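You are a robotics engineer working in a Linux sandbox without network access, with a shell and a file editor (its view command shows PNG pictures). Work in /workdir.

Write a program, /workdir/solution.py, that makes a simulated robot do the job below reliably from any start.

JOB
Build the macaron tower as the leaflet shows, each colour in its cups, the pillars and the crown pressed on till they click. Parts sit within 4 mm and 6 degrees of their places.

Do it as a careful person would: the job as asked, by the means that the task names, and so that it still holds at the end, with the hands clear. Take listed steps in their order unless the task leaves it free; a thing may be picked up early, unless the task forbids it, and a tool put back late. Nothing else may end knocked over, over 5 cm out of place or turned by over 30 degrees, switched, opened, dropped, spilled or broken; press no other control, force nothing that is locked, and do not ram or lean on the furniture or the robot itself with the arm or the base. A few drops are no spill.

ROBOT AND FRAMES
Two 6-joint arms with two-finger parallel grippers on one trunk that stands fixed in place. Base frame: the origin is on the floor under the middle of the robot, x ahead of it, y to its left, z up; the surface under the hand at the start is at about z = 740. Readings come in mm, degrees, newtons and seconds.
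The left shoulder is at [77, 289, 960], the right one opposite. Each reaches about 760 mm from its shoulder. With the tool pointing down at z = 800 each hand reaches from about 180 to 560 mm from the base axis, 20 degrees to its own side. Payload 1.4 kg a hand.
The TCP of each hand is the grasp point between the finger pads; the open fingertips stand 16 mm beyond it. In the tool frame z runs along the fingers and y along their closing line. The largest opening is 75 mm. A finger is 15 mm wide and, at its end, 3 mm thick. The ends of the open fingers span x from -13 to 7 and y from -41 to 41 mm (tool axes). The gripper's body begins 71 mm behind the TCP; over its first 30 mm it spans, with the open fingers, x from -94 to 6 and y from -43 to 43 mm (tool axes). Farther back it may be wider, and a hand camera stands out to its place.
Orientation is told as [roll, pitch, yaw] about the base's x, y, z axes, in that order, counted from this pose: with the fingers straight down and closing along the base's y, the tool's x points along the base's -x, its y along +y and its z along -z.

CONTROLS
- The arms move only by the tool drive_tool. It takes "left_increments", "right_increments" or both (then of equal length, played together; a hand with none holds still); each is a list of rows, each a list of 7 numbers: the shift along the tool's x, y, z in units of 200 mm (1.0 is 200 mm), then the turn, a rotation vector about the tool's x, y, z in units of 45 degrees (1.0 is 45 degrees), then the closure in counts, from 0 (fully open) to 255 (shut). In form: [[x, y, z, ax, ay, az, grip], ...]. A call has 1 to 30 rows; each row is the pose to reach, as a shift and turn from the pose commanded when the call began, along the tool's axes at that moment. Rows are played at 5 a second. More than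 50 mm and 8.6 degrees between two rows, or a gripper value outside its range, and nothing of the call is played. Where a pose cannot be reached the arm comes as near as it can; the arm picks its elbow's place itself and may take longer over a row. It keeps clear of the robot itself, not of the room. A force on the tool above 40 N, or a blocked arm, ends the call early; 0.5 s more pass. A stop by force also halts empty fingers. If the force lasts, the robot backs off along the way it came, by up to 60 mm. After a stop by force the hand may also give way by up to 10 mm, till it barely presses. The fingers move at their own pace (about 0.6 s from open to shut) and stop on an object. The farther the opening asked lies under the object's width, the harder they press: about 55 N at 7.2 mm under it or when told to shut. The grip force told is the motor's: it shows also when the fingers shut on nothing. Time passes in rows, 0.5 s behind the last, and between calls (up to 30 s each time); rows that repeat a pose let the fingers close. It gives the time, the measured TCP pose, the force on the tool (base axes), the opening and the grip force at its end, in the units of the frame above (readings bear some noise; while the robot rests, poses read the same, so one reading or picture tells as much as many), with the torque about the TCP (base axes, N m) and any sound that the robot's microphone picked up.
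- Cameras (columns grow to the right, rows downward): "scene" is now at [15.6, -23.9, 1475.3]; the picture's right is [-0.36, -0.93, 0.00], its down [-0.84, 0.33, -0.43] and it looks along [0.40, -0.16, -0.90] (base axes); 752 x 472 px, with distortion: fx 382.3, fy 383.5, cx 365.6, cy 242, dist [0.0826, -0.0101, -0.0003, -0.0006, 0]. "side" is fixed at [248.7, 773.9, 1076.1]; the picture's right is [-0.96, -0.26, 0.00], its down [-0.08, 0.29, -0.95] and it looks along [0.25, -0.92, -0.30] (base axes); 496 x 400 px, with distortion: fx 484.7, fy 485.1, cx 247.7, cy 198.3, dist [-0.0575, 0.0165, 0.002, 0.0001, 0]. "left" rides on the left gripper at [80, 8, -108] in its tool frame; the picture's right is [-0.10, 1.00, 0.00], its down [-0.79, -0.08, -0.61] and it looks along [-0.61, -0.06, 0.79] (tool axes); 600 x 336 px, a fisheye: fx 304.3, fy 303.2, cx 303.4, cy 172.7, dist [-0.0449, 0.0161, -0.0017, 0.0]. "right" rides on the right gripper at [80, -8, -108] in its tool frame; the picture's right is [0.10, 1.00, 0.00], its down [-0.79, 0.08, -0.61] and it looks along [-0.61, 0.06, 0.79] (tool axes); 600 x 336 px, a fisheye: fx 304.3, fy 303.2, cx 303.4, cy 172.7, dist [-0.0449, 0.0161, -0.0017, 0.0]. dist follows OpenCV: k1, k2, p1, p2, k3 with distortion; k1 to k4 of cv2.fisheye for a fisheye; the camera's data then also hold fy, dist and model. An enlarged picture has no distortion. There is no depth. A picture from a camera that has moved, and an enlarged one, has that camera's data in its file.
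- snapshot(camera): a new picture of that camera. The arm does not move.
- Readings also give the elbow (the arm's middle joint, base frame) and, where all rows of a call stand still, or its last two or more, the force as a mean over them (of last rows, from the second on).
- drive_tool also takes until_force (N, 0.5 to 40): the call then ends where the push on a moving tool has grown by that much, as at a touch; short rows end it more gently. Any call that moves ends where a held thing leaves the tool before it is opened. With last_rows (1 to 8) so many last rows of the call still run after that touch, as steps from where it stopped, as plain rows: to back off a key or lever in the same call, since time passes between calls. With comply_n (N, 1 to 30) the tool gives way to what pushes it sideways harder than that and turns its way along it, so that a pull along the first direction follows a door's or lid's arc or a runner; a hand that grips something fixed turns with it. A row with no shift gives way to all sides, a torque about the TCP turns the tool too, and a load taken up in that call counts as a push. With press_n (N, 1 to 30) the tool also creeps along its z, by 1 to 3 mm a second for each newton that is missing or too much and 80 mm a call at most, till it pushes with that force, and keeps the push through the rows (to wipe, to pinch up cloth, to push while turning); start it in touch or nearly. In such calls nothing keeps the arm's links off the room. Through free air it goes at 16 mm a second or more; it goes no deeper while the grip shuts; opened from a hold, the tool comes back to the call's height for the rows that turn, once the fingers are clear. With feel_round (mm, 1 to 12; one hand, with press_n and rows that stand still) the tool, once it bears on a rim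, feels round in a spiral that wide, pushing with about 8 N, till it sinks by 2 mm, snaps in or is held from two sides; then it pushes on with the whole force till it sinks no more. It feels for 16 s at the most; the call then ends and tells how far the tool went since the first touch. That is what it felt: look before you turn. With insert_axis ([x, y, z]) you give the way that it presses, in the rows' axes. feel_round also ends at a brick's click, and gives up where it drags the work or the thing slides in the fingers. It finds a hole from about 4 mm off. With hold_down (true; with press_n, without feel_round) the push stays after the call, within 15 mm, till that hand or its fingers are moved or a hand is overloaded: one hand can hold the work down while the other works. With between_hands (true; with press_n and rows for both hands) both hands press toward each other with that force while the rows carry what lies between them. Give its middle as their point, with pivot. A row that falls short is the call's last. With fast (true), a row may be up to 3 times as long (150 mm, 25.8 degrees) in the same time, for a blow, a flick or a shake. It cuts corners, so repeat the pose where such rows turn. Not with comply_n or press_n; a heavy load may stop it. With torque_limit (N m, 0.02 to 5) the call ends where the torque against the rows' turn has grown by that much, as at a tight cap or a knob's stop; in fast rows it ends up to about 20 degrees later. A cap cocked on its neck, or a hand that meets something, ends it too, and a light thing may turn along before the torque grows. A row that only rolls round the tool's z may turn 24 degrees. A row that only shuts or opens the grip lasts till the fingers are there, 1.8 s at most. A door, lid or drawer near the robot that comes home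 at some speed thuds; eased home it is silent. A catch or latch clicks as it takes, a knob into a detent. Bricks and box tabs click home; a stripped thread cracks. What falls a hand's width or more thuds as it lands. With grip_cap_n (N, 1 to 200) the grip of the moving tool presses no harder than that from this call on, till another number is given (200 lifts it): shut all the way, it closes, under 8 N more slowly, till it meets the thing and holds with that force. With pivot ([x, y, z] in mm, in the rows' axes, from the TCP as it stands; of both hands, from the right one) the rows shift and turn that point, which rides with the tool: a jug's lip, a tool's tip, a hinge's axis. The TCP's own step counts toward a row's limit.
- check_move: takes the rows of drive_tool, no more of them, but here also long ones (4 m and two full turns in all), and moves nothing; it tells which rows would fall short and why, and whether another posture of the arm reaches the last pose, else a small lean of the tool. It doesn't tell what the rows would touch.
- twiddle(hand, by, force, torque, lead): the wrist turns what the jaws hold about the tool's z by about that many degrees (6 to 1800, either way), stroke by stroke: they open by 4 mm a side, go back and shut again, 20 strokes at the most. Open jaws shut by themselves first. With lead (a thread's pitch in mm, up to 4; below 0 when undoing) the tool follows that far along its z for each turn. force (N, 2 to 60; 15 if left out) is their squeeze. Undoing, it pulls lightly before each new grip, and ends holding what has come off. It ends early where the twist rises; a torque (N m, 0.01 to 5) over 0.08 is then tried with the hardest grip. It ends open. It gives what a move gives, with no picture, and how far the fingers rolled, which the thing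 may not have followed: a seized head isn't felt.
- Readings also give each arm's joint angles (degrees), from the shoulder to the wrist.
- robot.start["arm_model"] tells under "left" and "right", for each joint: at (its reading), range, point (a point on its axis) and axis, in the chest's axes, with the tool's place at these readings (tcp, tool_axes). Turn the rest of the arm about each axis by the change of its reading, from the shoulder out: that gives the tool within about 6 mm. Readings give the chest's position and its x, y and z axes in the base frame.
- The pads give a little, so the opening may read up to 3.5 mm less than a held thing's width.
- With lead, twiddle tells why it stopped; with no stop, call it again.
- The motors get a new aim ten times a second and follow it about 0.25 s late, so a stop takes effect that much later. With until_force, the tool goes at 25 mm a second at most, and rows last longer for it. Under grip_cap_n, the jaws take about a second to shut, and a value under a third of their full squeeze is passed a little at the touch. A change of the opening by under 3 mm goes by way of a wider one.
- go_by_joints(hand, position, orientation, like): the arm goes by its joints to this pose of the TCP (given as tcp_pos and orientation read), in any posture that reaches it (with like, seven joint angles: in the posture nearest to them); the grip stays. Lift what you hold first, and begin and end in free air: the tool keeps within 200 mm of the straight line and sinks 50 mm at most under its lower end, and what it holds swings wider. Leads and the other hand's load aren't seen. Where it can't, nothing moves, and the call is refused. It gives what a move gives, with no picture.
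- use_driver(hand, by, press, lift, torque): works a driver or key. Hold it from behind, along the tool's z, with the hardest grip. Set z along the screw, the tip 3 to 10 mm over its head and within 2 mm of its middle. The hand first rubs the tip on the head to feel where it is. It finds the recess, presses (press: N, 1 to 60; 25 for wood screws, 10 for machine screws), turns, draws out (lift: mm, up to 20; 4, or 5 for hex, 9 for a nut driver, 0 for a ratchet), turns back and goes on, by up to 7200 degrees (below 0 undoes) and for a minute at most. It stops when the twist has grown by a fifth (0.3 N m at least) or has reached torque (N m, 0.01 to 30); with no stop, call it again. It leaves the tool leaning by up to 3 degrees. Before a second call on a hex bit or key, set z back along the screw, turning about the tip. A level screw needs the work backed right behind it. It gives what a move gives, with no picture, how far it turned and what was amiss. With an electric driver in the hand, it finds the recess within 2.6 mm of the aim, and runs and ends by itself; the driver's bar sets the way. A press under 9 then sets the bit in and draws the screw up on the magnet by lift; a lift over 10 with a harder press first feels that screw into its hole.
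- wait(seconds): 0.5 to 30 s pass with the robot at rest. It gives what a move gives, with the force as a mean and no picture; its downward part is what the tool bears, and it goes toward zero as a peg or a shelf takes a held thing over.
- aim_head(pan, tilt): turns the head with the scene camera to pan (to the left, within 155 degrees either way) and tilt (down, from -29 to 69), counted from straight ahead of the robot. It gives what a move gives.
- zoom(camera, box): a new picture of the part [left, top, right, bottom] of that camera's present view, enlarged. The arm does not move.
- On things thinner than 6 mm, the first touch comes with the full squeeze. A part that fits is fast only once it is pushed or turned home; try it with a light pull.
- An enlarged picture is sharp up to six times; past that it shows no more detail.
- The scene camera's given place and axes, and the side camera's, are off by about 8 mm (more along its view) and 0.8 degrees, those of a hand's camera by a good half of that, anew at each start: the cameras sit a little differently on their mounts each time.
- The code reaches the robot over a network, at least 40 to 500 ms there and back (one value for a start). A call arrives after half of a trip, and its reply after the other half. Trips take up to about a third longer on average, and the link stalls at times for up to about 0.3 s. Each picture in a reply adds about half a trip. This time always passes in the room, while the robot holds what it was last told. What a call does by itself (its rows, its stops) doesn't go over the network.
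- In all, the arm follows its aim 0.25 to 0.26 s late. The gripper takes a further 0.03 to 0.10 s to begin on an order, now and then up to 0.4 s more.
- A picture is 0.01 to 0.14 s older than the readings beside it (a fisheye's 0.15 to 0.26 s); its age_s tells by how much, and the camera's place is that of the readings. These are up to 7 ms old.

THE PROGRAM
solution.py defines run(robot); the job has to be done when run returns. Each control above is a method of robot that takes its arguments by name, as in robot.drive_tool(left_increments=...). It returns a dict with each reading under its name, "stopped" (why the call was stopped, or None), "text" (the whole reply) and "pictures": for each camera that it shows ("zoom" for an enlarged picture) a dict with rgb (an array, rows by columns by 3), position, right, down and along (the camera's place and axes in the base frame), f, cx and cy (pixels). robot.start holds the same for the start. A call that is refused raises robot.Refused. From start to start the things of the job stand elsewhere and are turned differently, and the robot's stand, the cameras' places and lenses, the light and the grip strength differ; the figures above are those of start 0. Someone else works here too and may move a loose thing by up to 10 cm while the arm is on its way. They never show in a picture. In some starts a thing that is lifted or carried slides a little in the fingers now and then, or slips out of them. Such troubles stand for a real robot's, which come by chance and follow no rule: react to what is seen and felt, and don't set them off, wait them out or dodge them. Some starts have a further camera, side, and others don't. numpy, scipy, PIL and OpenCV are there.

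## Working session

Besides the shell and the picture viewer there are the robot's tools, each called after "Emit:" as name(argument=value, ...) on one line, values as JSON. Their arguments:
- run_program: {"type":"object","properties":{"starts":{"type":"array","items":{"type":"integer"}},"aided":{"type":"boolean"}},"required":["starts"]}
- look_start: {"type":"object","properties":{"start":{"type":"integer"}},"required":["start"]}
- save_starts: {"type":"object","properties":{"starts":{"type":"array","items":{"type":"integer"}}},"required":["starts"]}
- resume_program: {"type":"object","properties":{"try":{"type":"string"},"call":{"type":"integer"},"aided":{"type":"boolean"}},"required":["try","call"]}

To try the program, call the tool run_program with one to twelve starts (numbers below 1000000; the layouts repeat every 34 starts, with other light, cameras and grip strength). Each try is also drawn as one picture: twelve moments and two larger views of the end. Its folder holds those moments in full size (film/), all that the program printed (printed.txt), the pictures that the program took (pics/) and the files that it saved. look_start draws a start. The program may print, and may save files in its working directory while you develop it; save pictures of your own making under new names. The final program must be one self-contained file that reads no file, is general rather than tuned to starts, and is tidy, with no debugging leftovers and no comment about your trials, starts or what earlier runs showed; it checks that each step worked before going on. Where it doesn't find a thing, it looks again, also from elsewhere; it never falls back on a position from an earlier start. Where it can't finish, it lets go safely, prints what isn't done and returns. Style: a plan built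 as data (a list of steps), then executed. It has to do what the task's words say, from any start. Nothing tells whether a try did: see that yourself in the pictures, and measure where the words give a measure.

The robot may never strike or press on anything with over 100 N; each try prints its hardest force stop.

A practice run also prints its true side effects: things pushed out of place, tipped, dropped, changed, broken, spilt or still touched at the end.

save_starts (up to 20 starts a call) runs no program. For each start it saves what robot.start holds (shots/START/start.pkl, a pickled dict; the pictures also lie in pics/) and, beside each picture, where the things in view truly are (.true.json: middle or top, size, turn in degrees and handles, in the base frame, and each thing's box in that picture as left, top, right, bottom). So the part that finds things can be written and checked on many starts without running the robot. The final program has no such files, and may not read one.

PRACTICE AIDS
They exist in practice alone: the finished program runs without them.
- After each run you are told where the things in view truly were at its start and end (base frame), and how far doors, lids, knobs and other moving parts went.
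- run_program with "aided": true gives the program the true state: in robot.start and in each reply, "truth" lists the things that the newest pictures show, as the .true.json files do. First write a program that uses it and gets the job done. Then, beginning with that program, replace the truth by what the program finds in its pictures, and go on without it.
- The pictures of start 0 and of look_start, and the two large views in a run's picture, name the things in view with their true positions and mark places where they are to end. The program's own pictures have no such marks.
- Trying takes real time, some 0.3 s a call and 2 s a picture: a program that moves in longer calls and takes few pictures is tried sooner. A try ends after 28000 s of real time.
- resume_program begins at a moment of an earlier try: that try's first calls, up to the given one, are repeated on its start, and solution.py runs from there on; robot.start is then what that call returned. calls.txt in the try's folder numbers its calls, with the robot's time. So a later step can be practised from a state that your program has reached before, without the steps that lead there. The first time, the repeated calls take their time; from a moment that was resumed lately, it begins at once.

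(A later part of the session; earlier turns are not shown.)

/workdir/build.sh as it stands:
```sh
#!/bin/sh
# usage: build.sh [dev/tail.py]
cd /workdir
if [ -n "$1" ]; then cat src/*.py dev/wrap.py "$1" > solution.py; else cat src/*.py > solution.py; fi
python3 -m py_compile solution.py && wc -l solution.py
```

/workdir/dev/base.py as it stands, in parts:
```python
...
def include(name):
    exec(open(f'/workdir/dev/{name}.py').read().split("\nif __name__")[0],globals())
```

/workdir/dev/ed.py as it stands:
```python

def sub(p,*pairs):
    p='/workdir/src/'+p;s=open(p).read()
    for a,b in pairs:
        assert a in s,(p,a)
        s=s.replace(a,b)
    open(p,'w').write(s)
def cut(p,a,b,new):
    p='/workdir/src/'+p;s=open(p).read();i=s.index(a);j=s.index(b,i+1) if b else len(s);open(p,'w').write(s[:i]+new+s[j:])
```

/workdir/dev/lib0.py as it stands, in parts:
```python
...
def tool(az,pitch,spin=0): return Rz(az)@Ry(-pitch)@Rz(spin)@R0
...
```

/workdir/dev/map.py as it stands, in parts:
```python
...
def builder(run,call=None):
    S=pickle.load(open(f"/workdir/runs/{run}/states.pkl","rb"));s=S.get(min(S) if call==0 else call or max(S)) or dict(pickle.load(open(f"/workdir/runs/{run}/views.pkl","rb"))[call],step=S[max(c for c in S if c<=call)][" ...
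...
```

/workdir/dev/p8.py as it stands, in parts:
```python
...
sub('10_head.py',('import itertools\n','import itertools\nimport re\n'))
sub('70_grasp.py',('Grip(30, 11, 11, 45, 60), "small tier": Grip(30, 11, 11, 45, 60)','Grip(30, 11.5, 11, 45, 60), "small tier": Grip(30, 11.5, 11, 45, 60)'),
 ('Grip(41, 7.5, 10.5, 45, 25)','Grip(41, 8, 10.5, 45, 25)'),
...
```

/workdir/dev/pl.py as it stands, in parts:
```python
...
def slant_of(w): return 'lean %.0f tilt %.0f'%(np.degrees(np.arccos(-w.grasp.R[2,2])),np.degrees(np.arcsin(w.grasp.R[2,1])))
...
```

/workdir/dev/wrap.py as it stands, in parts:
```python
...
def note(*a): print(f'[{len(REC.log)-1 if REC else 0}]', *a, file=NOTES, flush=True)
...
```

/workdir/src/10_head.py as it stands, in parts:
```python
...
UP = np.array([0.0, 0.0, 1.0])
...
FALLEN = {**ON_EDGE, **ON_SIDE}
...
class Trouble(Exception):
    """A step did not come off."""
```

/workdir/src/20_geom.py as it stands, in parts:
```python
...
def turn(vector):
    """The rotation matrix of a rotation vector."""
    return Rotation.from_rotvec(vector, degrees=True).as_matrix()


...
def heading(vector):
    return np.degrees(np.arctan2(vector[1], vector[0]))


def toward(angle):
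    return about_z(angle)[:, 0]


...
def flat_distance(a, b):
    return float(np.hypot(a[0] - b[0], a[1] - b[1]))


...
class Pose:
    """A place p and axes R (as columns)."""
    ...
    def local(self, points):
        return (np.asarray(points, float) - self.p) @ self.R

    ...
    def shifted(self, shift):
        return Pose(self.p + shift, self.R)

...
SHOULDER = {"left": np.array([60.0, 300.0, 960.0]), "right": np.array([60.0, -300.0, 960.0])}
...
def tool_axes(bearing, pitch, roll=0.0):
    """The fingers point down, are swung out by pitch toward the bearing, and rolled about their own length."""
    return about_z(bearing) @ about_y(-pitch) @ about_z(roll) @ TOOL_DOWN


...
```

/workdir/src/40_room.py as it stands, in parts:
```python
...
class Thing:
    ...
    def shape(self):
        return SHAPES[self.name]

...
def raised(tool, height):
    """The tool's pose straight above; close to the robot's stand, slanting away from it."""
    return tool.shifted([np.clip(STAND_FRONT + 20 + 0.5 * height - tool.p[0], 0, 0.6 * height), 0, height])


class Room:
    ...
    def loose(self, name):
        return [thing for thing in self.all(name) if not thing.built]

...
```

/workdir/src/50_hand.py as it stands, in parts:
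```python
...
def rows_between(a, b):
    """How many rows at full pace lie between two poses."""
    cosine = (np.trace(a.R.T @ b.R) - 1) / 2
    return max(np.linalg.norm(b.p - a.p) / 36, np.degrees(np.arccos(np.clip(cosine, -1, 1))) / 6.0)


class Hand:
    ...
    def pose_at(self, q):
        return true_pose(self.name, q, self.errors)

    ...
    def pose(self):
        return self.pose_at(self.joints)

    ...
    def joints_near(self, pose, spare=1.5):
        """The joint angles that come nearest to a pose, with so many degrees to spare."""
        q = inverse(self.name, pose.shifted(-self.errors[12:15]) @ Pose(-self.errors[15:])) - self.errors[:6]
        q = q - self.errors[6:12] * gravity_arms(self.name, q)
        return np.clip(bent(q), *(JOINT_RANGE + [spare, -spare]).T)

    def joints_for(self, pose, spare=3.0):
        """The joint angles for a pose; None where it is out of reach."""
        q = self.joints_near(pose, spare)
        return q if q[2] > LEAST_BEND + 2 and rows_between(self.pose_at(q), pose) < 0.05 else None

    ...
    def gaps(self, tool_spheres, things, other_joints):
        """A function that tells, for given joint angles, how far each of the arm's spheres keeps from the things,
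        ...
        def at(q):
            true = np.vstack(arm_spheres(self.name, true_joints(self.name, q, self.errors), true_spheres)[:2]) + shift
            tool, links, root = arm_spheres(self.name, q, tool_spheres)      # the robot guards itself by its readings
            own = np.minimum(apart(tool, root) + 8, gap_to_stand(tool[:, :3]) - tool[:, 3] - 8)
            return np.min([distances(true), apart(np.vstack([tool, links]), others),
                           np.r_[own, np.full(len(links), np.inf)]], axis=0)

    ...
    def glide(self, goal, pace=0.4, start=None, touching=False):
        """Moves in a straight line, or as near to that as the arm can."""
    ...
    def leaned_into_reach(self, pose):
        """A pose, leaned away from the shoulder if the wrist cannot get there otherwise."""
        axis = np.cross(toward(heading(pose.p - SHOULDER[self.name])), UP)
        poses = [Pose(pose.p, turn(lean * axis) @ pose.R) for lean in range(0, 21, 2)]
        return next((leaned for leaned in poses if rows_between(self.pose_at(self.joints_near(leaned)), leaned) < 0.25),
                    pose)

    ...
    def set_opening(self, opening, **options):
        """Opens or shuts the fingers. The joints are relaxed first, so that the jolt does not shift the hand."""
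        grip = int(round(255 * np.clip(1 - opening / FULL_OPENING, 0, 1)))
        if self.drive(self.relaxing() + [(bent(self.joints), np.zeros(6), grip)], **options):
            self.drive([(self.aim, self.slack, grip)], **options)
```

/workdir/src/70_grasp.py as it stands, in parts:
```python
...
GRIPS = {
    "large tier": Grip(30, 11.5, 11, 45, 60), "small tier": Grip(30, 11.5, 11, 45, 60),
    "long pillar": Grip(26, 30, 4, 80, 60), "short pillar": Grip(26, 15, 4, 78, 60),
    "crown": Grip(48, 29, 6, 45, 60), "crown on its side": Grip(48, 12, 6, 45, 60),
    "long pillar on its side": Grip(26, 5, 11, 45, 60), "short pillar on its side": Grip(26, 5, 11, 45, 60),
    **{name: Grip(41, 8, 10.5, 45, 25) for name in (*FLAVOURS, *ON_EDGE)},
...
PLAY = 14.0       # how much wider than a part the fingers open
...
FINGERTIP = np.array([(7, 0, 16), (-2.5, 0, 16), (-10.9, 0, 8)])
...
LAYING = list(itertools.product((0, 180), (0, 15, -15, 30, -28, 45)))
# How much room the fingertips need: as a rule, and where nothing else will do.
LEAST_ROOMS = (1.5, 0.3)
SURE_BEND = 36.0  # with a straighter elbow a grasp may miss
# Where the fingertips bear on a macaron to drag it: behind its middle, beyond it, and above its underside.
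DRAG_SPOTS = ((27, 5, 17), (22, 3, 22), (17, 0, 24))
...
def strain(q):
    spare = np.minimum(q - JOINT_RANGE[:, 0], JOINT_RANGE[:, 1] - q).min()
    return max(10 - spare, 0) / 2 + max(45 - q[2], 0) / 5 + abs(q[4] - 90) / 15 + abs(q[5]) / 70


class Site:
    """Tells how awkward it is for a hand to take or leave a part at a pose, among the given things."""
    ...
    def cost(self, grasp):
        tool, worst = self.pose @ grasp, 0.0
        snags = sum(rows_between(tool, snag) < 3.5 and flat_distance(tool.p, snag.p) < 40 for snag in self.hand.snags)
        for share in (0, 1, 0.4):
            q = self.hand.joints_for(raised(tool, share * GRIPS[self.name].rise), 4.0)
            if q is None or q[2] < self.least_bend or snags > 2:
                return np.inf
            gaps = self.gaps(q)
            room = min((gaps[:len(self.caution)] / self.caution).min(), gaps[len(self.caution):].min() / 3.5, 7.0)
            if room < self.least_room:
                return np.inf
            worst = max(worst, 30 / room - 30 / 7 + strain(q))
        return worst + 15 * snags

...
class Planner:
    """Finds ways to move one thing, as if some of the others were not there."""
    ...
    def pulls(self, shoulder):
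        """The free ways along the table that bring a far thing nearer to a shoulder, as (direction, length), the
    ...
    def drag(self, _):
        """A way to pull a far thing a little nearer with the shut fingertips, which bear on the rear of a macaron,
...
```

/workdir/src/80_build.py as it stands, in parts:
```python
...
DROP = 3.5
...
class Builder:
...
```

```bash
cd /workdir; cmp solution.py bak/solution_047.py && echo same; cat dev/ends.py; python3 dev/ends.py 047; cat runs/047_start193/calls.txt | sed -n 120,230p | awk '{printf "%s %s %s | ", $1,$2,$4} END{print ""}'; ls runs/047_start193 runs/047_start193/pics | tail -50 | tr '\n' ' '
```

```text
same
import sys,glob,cv2,numpy as np,os
runs=sorted(glob.glob(f'/workdir/runs/{sys.argv[1]}_start*'),key=lambda s:int(s.split('start')[1]))
tiles=[]
for r in runs:
    f=sorted(glob.glob(r+'/film/*.png'))[-1]; im=cv2.imread(f)
    if not tiles: print(im.shape)
    h,w=im.shape[:2]; c=im[int(h*.08):int(h*.78),int(w*.2):int(w*.7)]; c=cv2.resize(c,(480,int(480*c.shape[0]/c.shape[1])),interpolation=cv2.INTER_CUBIC)
    cv2.putText(c,os.path.basename(r),(4,18),0,.6,(0,255,255),2); tiles.append(c)
while len(tiles)%4: tiles.append(tiles[0]*0)
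cv2.imwrite('/workdir/dev/t.png',np.vstack([np.hstack(tiles[i:i+4]) for i in range(0,len(tiles),4)]))
tiles=[]
for r in runs:
    f=sorted(glob.glob(r+'/pics/*_right.png'))[-1]; c=cv2.imread(f)[:, 60:540]
    cv2.putText(c:=c.copy(),os.path.basename(r),(4,18),0,.6,(0,255,255),2); tiles.append(c)
while len(tiles)%4: tiles.append(tiles[0]*0)
cv2.imwrite('/workdir/dev/t2.png',np.vstack([np.hstack(tiles[i:i+4]) for i in range(0,len(tiles),4)]))
(400, 640, 3)
120 245.2 drive_tool | 121 246.3 drive_tool | 122 248.1 drive_tool | 123 249.5 drive_tool | 124 250.7 drive_tool | 125 252.2 drive_tool | 126 253.6 drive_tool | 127 255.2 drive_tool | 128 259.0 drive_tool | 129 260.4 drive_tool | 130 262.4 drive_tool | 131 262.4 snapshot | 132 262.7 zoom | 133 296.9 drive_tool | 134 297.0 snapshot | 135 299.1 drive_tool | 136 300.4 drive_tool | 137 301.8 drive_tool | 138 303.4 drive_tool | 139 305.4 drive_tool | 140 307.3 drive_tool | 141 311.4 drive_tool | 142 311.4 snapshot | 143 311.6 zoom | 144 314.2 drive_tool | 145 316.2 drive_tool | 146 317.6 drive_tool | 147 319.8 drive_tool | 148 336.5 drive_tool | 149 340.1 drive_tool | 150 345.7 drive_tool | 151 345.8 snapshot | 152 350.7 drive_tool | 153 355.3 drive_tool | 154 357.2 drive_tool | 155 359.0 drive_tool | 156 364.2 drive_tool | 157 366.6 drive_tool | 158 366.7 snapshot | 159 388.4 drive_tool | 160 391.0 drive_tool | 161 394.5 drive_tool | 162 398.4 drive_tool | 163 401.7 drive_tool | 164 401.8 snapshot | 165 403.7 drive_tool | 166 405.6 drive_tool | 167 406.8 drive_tool | 168 408.4 drive_tool | 169 409.6 drive_tool | 170 410.9 drive_tool | 171 413.3 drive_tool | 172 415.9 drive_tool | 173 418.2 drive_tool | 174 418.3 snapshot | 175 420.8 drive_tool | 176 420.9 snapshot | 177 454.8 drive_tool | 178 457.5 drive_tool | 179 463.4 drive_tool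 | 180 463.5 snapshot | 181 464.9 drive_tool | 182 466.3 drive_tool | 183 502.1 drive_tool | 184 505.9 drive_tool | 185 508.7 drive_tool | 186 508.8 snapshot | 187 542.6 drive_tool | 188 545.4 drive_tool | 189 551.0 drive_tool | 190 551.1 snapshot | 191 586.7 drive_tool | 192 590.5 drive_tool | 193 593.3 drive_tool | 194 593.4 snapshot | 195 627.2 drive_tool | 196 630.0 drive_tool | 197 635.6 drive_tool | 198 635.7 snapshot | 199 671.3 drive_tool | 200 675.5 drive_tool | 201 678.2 drive_tool | 202 678.3 snapshot | 203 712.1 drive_tool | 204 714.9 drive_tool | 205 720.5 drive_tool | 206 720.6 snapshot | 207 756.2 drive_tool | 208 760.0 drive_tool | 209 762.8 drive_tool | 210 762.9 snapshot | 211 796.9 drive_tool | 212 799.6 drive_tool | 213 805.3 drive_tool | 214 805.3 snapshot | 215 840.9 drive_tool | 216 844.8 drive_tool | 217 847.6 drive_tool | 218 847.6 snapshot | 219 881.4 drive_tool | 220 884.2 drive_tool | 221 889.9 drive_tool | 222 889.9 snapshot | 223 925.5 drive_tool | 224 929.4 drive_tool | 225 932.1 drive_tool | 226 932.2 snapshot | 227 936.1 drive_tool | 228 938.9 drive_tool | 
137_left.json 137_left.png 144_left.json 144_left.png 145_zoom.json 145_zoom.png 158_left.json 158_left.png 159_zoom.json 159_zoom.png 162_left.json 162_left.png 170_left.json 170_left.png 171_zoom.json 171_zoom.png 181_right.json 181_right.png 189_right.json 189_right.png 196_left.json 196_left.png 207_left.json 207_left.png 209_left.json 209_left.png 214_right.json 214_right.png 221_left.json 221_left.png 226_right.json 226_right.png 231_left.json 231_left.png 236_right.json 236_right.png 241_left.json 241_left.png 246_right.json 246_right.png 251_left.json 251_left.png 256_right.json 256_right.png 261_left.json 261_left.png 266_right.json 266_right.png 270_left.json 270_left.png 
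```

View /workdir/dev/t.png

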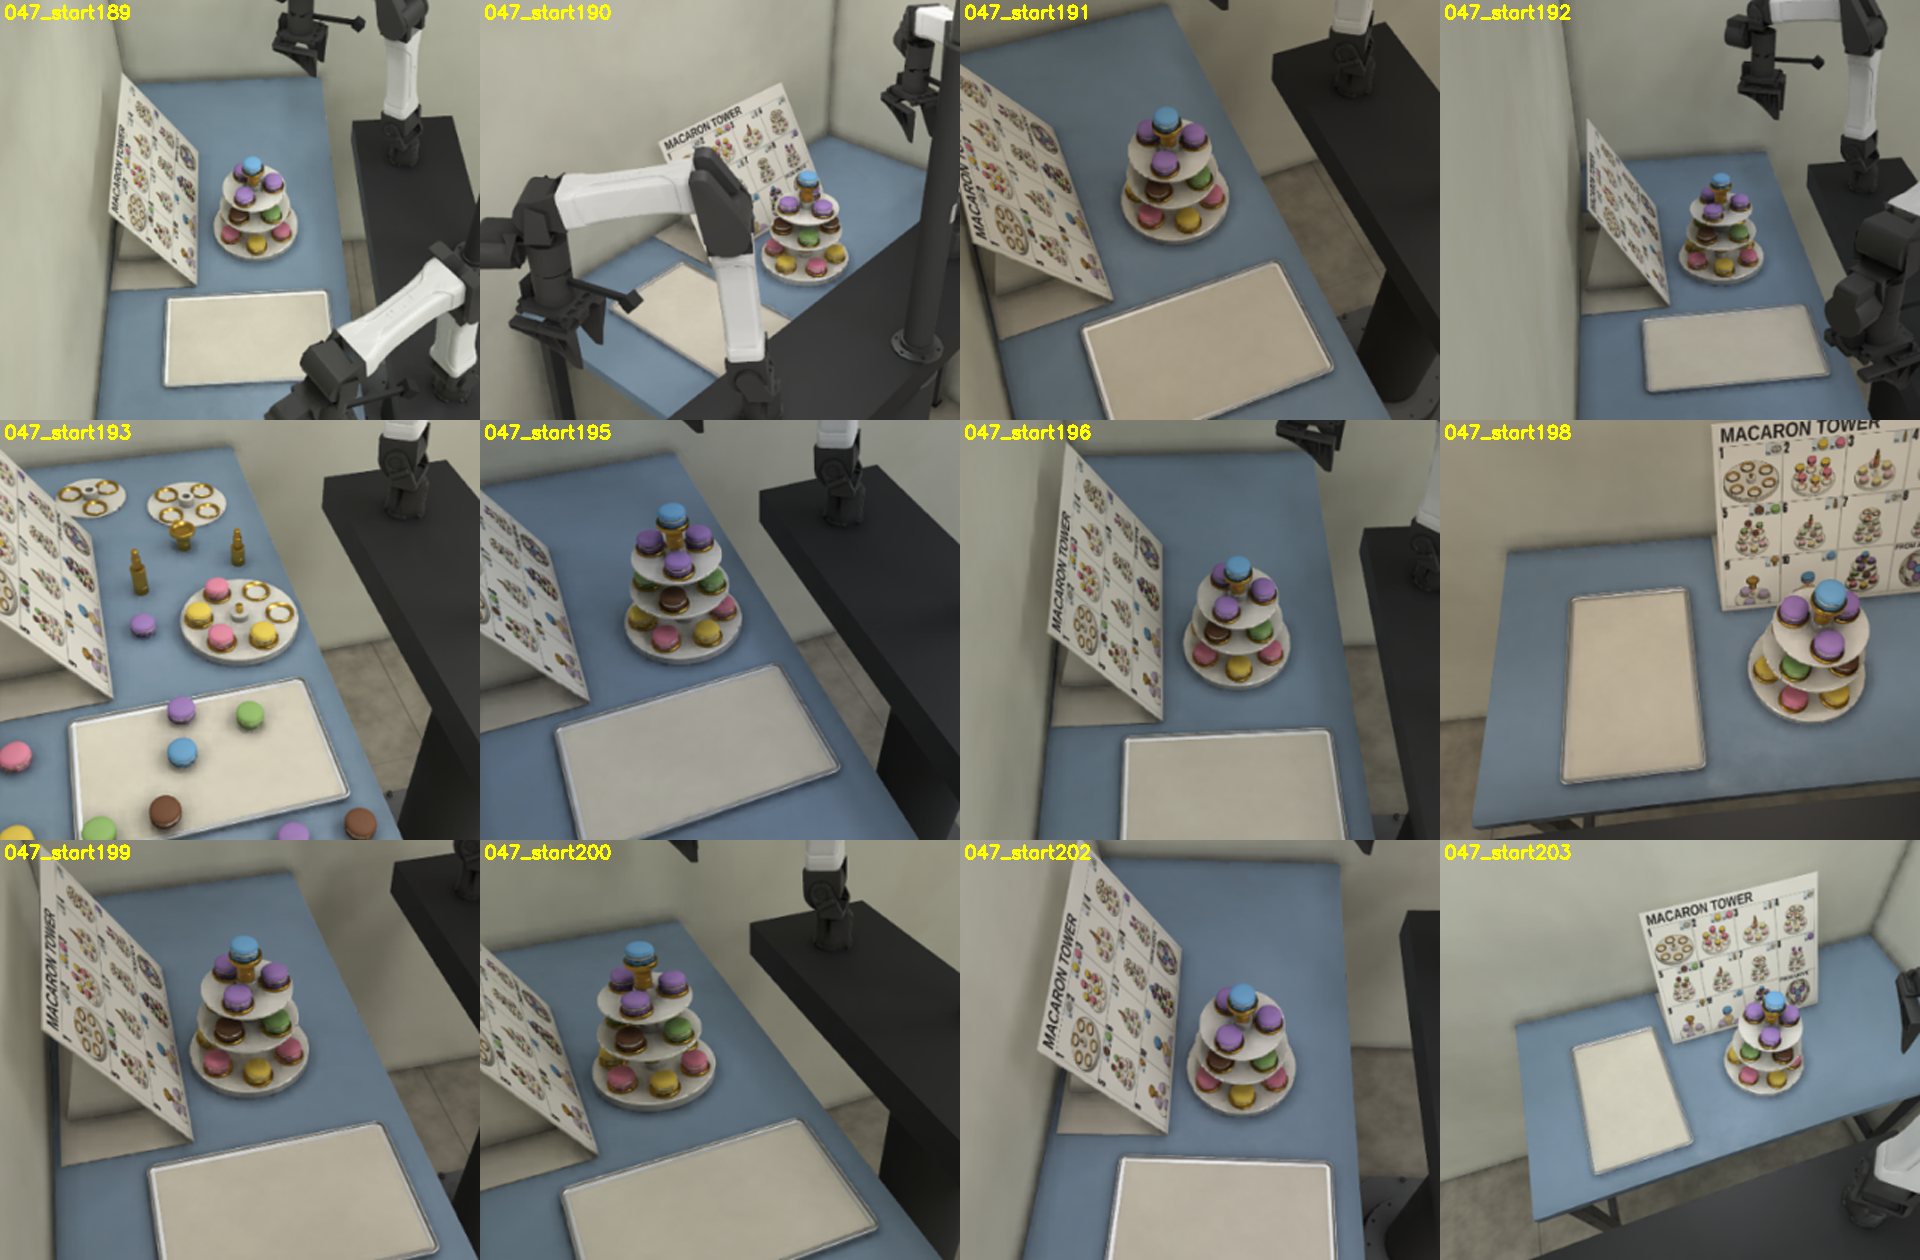

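View /workdir/dev/t2.png

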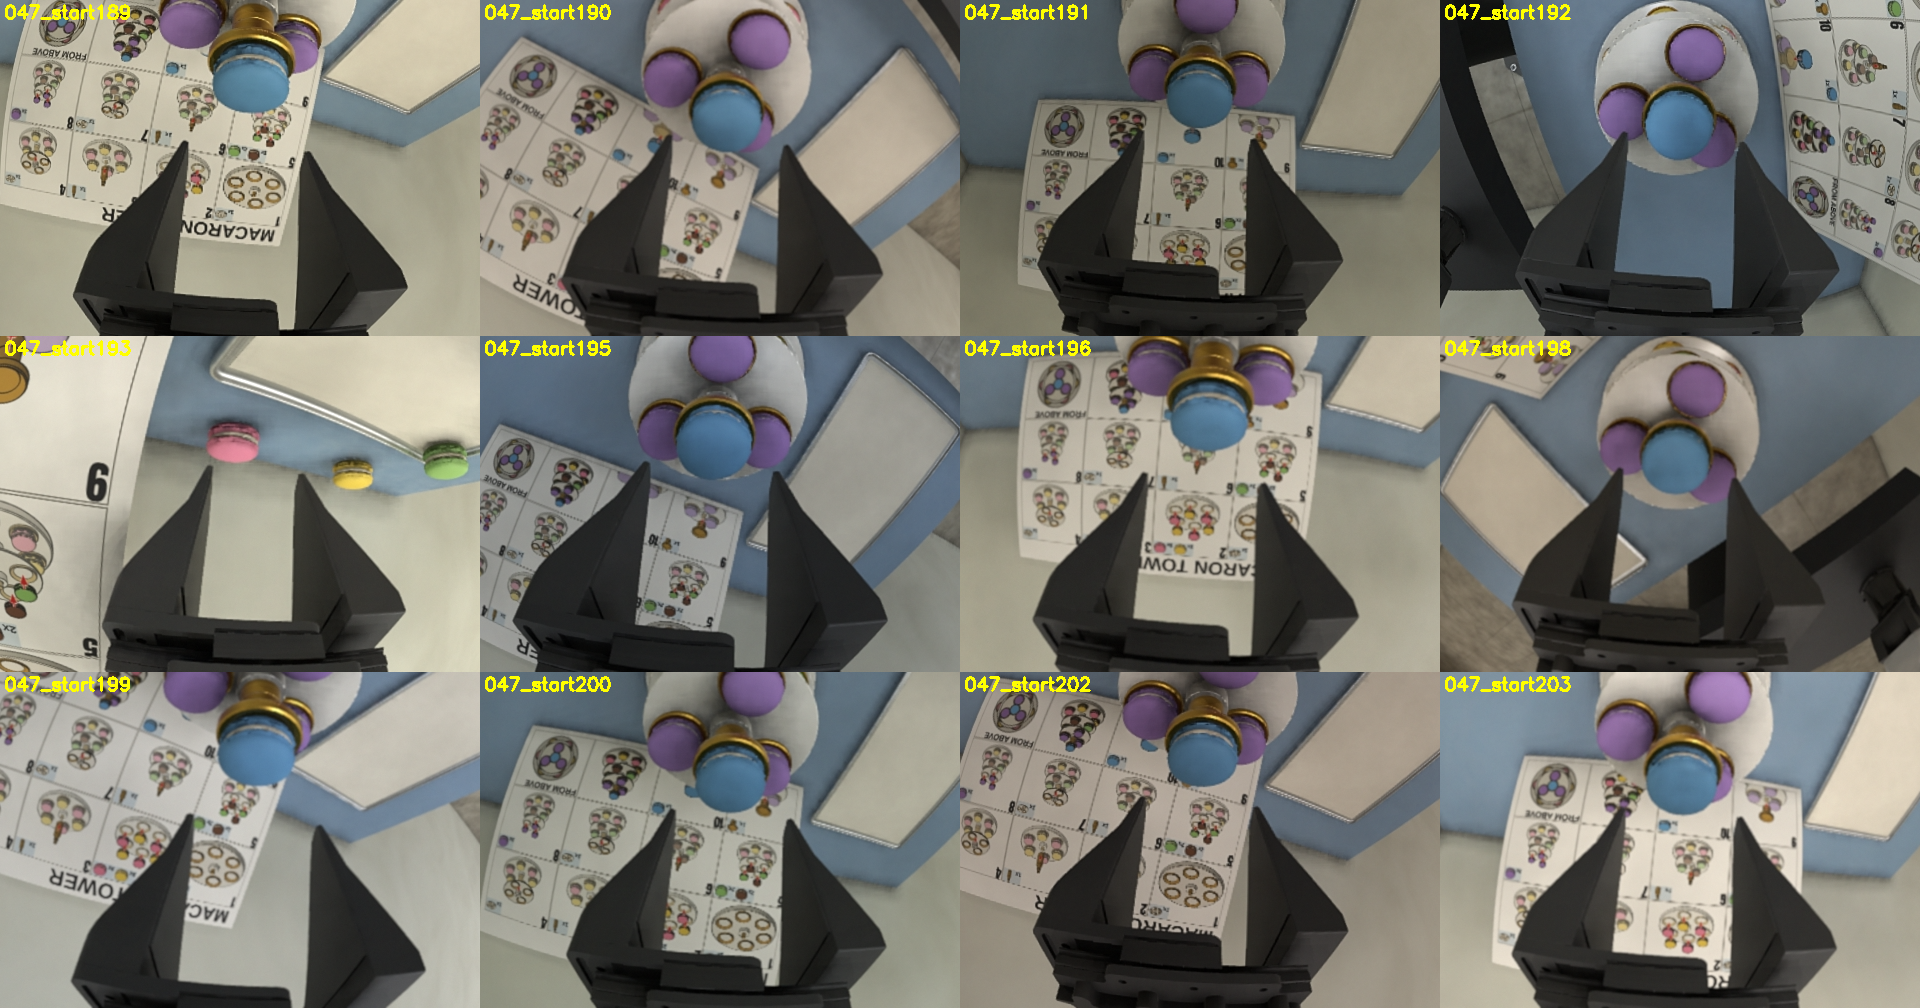

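```bash
cd /workdir; cat > dev/c.py <<'E'
exec(open('/workdir/dev/base.py').read());include('map');include('pl')
from multiprocessing import Pool
from scipy.optimize import minimize
np.set_printoptions(precision=1)
def job(a):
    run,call,xy,hn=a
    b,s=builder(run,call)
    for h in b.hands: h.snags=[];h.load=None
    t=min(b.room.loose('pink'),key=lambda t:flat_distance(t.pose.p,[735,-33])); t.pose=Pose([*xy,t.pose.p[2]],t.pose.R)
    pl=Planner(b.hands,t); hand=[h for h in b.hands if h.name==hn][0]
    site=Site(hand,t.name,t.pose,pl.others,0,opening=0); out=[f'{xy} {hn} leaflet-local {b.room.leaflet.local(t.pose.p)} pulls '+str([(round(heading(w)),int(l)) for w,l in pl.pulls(SHOULDER["left"])][:9])]
    def ev(x,spot,pull):
        axes=tool_axes(heading(spot-SHOULDER[hn])+x[2],x[0],x[1]); tool=Pose(spot+2*UP-axes@FINGERTIP[:2].mean(0),axes)
        rooms=[];bends=[];miss=0
        for T in (tool,tool.shifted(pull),raised(tool,45),raised(tool.shifted(pull),45)):
            q=hand.joints_near(T,4.0); miss=max(miss,36*rows_between(hand.pose_at(q),T)); g=site.gaps(q); n=len(site.caution)
            rooms.append(min((g[:n]/site.caution).min(),g[n:].min()/3.5)); bends.append(q[2])
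        return min(rooms),min(bends),miss
    for d,sp,st in itertools.product((98,115),DRAG_SPOTS[1:],(16,6)):
        way=toward(d); spot=t.pose.p-sp[0]*way+sp[1]*toward(heading(t.pose.p-SHOULDER['left']))+UP*sp[2]; pull=(st+12)*way
        def f(x):
            r,bd,m=ev(x,spot,pull); return -min(r,(bd-27)/3-m)
        best=min((minimize(f,x0,method='Nelder-Mead',options=dict(maxfev=110,initial_simplex=np.vstack([x0,x0+np.diag([5,12,6])]))) for x0 in map(np.array,((62.,90,0),(62.,-90,0)))),key=lambda r:r.fun)
        out.append(f'   dir {d} spot {sp[0]} stroke {st}: lean/roll/swing {best.x} room/bend/miss {np.array(ev(best.x,spot,pull))}')
    return '\n'.join(out)
with Pool(2) as p:
    for r in p.imap(job,[('045_start159',175,xy,h) for xy in ((737,-35),(738,-19),(736,-8)) for h in ('right','left') if (xy,h)!=((737,-35),'left')]): print(r,flush=True)
E
time timeout 400 python3 dev/c.py | cut -c1-200
```

```text
(737, -35) right leaflet-local [131.6 274.2  -1.5] pulls [(135, 56), (127, 64), (142, 48), (150, 44), (158, 44), (120, 76), (165, 40), (112, 100), (172, 40)]
   dir 98 spot 22 stroke 16: lean/roll/swing [ 65.7 100.  -16.9] room/bend/miss [ 1.  30.2  0.1]
   dir 98 spot 22 stroke 6: lean/roll/swing [ 67.1  94.6 -18.5] room/bend/miss [ 1.3 31.2  0.1]
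   dir 98 spot 17 stroke 16: lean/roll/swing [ 66.4  98.5 -16.6] room/bend/miss [ 1.8 32.7  0.1]
   dir 98 spot 17 stroke 6: lean/roll/swing [ 66.2  97.6 -17.9] room/bend/miss [ 2.2 34.1  0.1]
   dir 115 spot 22 stroke 16: lean/roll/swing [ 62.  108.2 -18. ] room/bend/miss [-0.2 26.8  0.1]
   dir 115 spot 22 stroke 6: lean/roll/swing [ 67.4  97.6 -19.3] room/bend/miss [ 0.2 27.8  0.1]
   dir 115 spot 17 stroke 16: lean/roll/swing [ 67.7  96.5 -18.8] room/bend/miss [ 1.3 31.3  0.1]
   dir 115 spot 17 stroke 6: lean/roll/swing [ 68.2  95.9 -19.4] room/bend/miss [ 1.5 31.7  0.1]
(738, -19) right leaflet-local [132.5 290.2  -1.5] pulls [(135, 56), (142, 48), (127, 64), (158, 44), (150, 44), (120, 80), (165, 40), (112, 100), (172, 40)]
   dir 98 spot 22 stroke 16: lean/roll/swing [ 66.3 102.1 -15.2] room/bend/miss [-0.3 26.4  0.1]
   dir 98 spot 22 stroke 6: lean/roll/swing [ 66.5 100.4 -16.6] room/bend/miss [ 0.2 27.9  0.1]
   dir 98 spot 17 stroke 16: lean/roll/swing [ 65.7 102.6 -14.8] room/bend/miss [ 0.5 28.9  0.1]
   dir 98 spot 17 stroke 6: lean/roll/swing [ 66.6  99.9 -16.3] room/bend/miss [ 1.  30.5  0.1]
   dir 115 spot 22 stroke 16: lean/roll/swing [ 66.5 103.6 -16.7] room/bend/miss [-1.1 25.   0.5]
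   dir 115 spot 22 stroke 6: lean/roll/swing [ 68.1  99.3 -17.4] room/bend/miss [-1.1 25.   0.5]
   dir 115 spot 17 stroke 16: lean/roll/swing [ 66.4 102.5 -16.8] room/bend/miss [ 0.2 27.8  0.1]
   dir 115 spot 17 stroke 6: lean/roll/swing [ 66.4 101.9 -17.2] room/bend/miss [ 0.3 28.3  0.1]
(738, -19) left leaflet-local [132.5 290.2  -1.5] pulls [(135, 56), (142, 48), (127, 64), (158, 44), (150, 44), (120, 80), (165, 40), (112, 100), (172, 40)]
   dir 98 spot 22 stroke 16: lean/roll/swing [ 75.9 -84.2 -14.3] room/bend/miss [-1.2 25.   6.6]
   dir 98 spot 22 stroke 6: lean/roll/swing [ 75.9 -84.2 -14.3] room/bend/miss [-1.8 25.   6.6]
   dir 98 spot 17 stroke 16: lean/roll/swing [ 75.9 -84.2 -14.3] room/bend/miss [-0.9 25.   0.5]
   dir 98 spot 17 stroke 6: lean/roll/swing [ 75.9 -84.2 -14.3] room/bend/miss [-0.9 25.   0.5]
   dir 115 spot 22 stroke 16: lean/roll/swing [ 75.9 -84.2 -14.3] room/bend/miss [-1.1 25.  11.2]
   dir 115 spot 22 stroke 6: lean/roll/swing [ 75.9 -84.2 -14.3] room/bend/miss [-2.1 25.  11.2]
   dir 115 spot 17 stroke 16: lean/roll/swing [ 76.  -84.2 -14.3] room/bend/miss [-1.1 25.   4.1]
   dir 115 spot 17 stroke 6: lean/roll/swing [ 76.  -84.2 -14.3] room/bend/miss [-1.1 25.   4.1]
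(736, -8) right leaflet-local [130.4 301.1  -1.5] pulls [(142, 48), (150, 44), (135, 52), (127, 60), (158, 40), (120, 76), (165, 40), (112, 96), (172, 36)]
   dir 98 spot 22 stroke 16: lean/roll/swing [ 66.2 102.7 -14.1] room/bend/miss [-0.6 25.7  0.1]
   dir 98 spot 22 stroke 6: lean/roll/swing [ 66.4 101.  -15.7] room/bend/miss [-0.  27.3  0.1]
   dir 98 spot 17 stroke 16: lean/roll/swing [ 66.3 102.2 -13.9] room/bend/miss [ 0.3 28.2  0.1]
   dir 98 spot 17 stroke 6: lean/roll/swing [ 65.9 101.5 -15.2] room/bend/miss [ 0.8 29.8  0.1]
   dir 115 spot 22 stroke 16: lean/roll/swing [ 66.4 104.5 -15.6] room/bend/miss [-1.4 25.   0.7]
   dir 115 spot 22 stroke 6: lean/roll/swing [ 66.7 103.5 -16.2] room/bend/miss [-1.2 25.   0.5]
   dir 115 spot 17 stroke 16: lean/roll/swing [ 65.9 103.7 -15.7] room/bend/miss [-0.1 27.2  0.1]
   dir 115 spot 17 stroke 6: lean/roll/swing [ 66.5 102.3 -16.3] room/bend/miss [ 0.1 27.7  0.1]
(736, -8) left leaflet-local [130.4 301.1  -1.5] pulls [(142, 48), (150, 44), (135, 52), (127, 60), (158, 40), (120, 76), (165, 40), (112, 96), (172, 36)]
   dir 98 spot 22 stroke 16: lean/roll/swing [ 75.1 -82.4 -13.7] room/bend/miss [-1.  25.   0.3]
   dir 98 spot 22 stroke 6: lean/roll/swing [ 75.3 -81.3 -13.8] room/bend/miss [-1.  25.   0.3]
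   dir 98 spot 17 stroke 16: lean/roll/swing [ 72.3 -85.2 -12.1] room/bend/miss [ 2.1 33.5  0.1]
   dir 98 spot 17 stroke 6: lean/roll/swing [ 72.3 -85.2 -12.1] room/bend/miss [ 2.1 33.5  0.1]
   dir 115 spot 22 stroke 16: lean/roll/swing [ 75.8 -84.2 -14.3] room/bend/miss [-2.  25.   4.9]
   dir 115 spot 22 stroke 6: lean/roll/swing [ 75.8 -84.2 -14.3] room/bend/miss [-2.  25.   4.9]
   dir 115 spot 17 stroke 16: lean/roll/swing [ 73.2 -84.1 -12.3] room/bend/miss [ 0.4 28.4  0.1]
   dir 115 spot 17 stroke 6: lean/roll/swing [72.7 92.1 17.4] room/bend/miss [ 0.4 28.4  0.1]
real	0m20.093s
user	0m32.647s
sys	0m0.141s
```

```bash
cd /workdir; python3 - <<'E'
import cv2,numpy as np
d='/workdir/runs/047_start193/pics/'
ims=[cv2.imread(d+f) for f in ('181_right.png','189_right.png','196_left.png','207_left.png','209_left.png','214_right.png')]
cv2.imwrite('/workdir/dev/t.png',np.vstack([np.hstack(ims[:3]),np.hstack(ims[3:])]))
E
ls runs/047_start193/film
```

```text
00_0s.png
01_24s.png
02_48s.png
03_84s.png
04_140s.png
05_180s.png
06_227s.png
07_314s.png
08_410s.png
09_627s.png
10_797s.png
11_939s.png
```

View /workdir/dev/t.png

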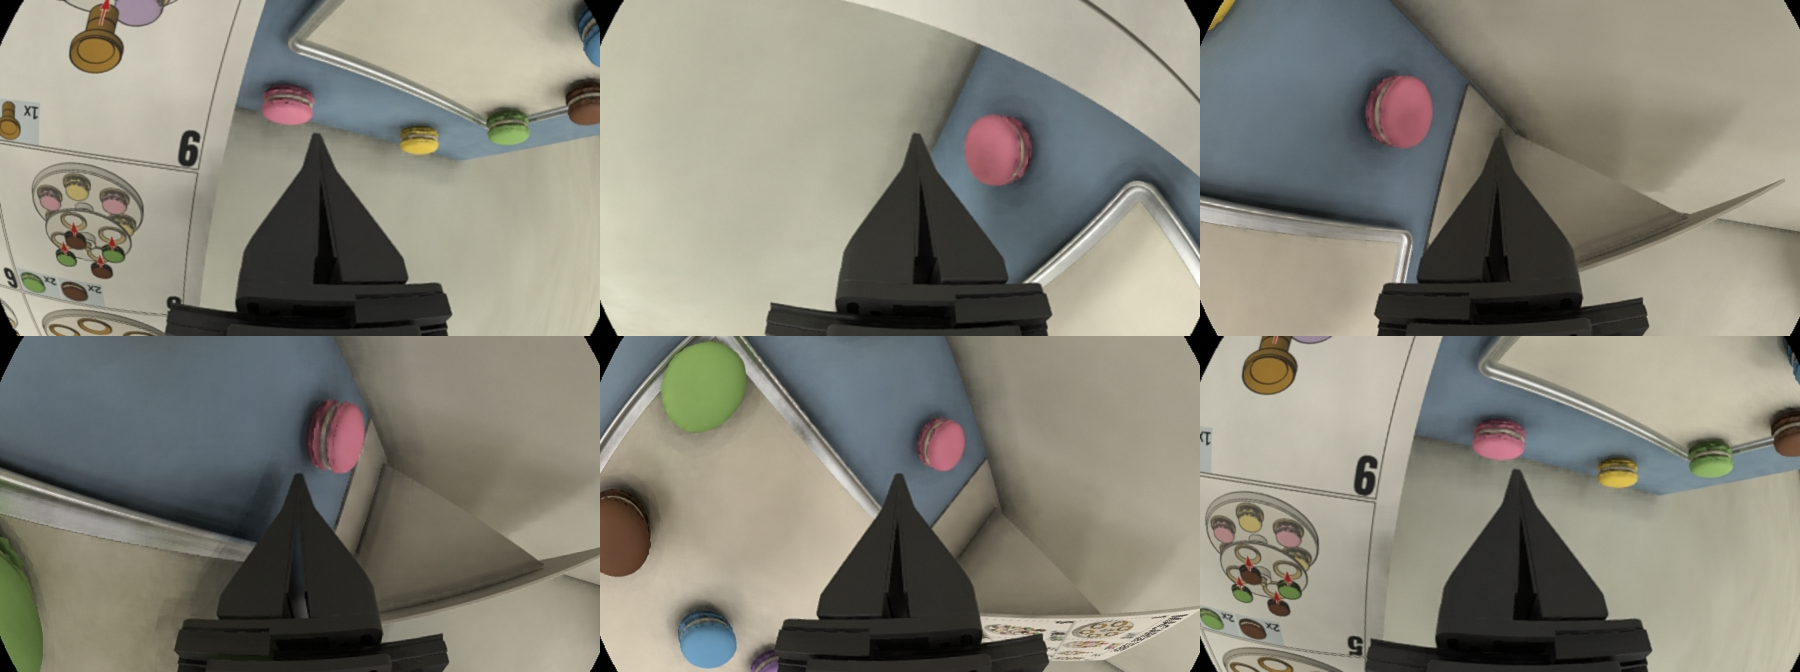

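```bash
cd /workdir/dev; cat > x.py <<'E'
from ed import *
sub('70_grasp.py',("""# How much room the fingertips need: as a rule, and where nothing else will do.
LEAST_ROOMS = (1.5, 0.3)
""","""# How much room the fingertips need. Where nothing else will do, the spheres round the arm, which are drawn
# generously, may just overlap what is in the way.
LEAST_ROOMS = (1.5, 0.3, -0.7)
"""),
("""            worst = max(worst, 30 / room - 30 / 7 + strain(q))
""","""            worst = max(worst, 30 / (room + max(0.3 - self.least_room, 0)) - 30 / 7 + strain(q))
"""))
E
python3 x.py; cat > more.py <<'E'
DROPPED=set()
_take=Builder.take
def take_and_drop(b,thing,way):
    _take(b,thing,way)
    if thing.shape.colour=='gold' and thing.name not in FALLEN and thing.name not in DROPPED and CUR and CUR[0][1]==thing.name:
        DROPPED.add(thing.name); h=way.hand; p=h.pose
        with contextlib.suppress(Trouble): h.glide(h.leaned_into_reach(Pose(p.p,turn(22*p.R[:,1]*(1 if len(DROPPED)%2 else -1))@p.R)))
        note(' DEV DROP',thing.name,thing.pose.p,'tilt',thing.pose.tilt)
        h.set_opening(GRIPS[thing.name].width+PLAY); h.set_opening(0,grip_cap_n=25)
        raise Trouble('dev drop')
Builder.take=take_and_drop
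E
cd ..; : > dev/cfg.py; cat > dev/c.py <<'E'
exec(open('/workdir/dev/base.py').read());include('map');include('pl')
from multiprocessing import Pool
def job(xy):
    b,s=builder('045_start159',175)
    for h in b.hands: h.snags=[];h.load=None
    t=min(b.room.loose('pink'),key=lambda t:flat_distance(t.pose.p,[735,-33])); t.pose=Pose([*xy,t.pose.p[2]],t.pose.R); out=[str(xy)]
    for lr in LEAST_ROOMS[1:]:
        w=Planner(b.hands,t,lr).drag(None)
        out.append(f'  room {lr} none' if not w else f'  room {lr} {w.hand.name} dir {heading(w.goal.p-t.pose.p):.0f} {slant_of(w)} bend {w.hand.joints_for(t.pose@w.grasp)[2]:.0f} cost {w.cost:.0f} behind {flat_distance((t.pose@w.grasp).at(FINGERTIP[:2].mean(0)),t.pose.p):.0f}')
    return '\n'.join(out)
with Pool(2) as p:
    for r in p.imap(job,[(738,-19),(743,-19),(741,-15),(738,-3)]): print(r,flush=True)
E
time timeout 300 python3 dev/c.py; ./build.sh dev/full.py
```

```text
(738, -19)
  room 0.3 right dir 98 lean 66 tilt -64 bend 41 cost 64 behind 17
  room -0.7 right dir 113 lean 62 tilt -56 bend 35 cost 55 behind 17
(743, -19)
  room 0.3 none
  room -0.7 none
(741, -15)
  room 0.3 left dir 75 lean 66 tilt 64 bend 28 cost 24 behind 17
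  room -0.7 left dir 75 lean 66 tilt 64 bend 28 cost 16 behind 17
(738, -3)
  room 0.3 left dir 105 lean 66 tilt 64 bend 28 cost 25 behind 17
  room -0.7 left dir 105 lean 66 tilt 64 bend 28 cost 16 behind 17
2294 solution.py
real	1m4.104s
user	2m4.222s
sys	0m0.101s
```

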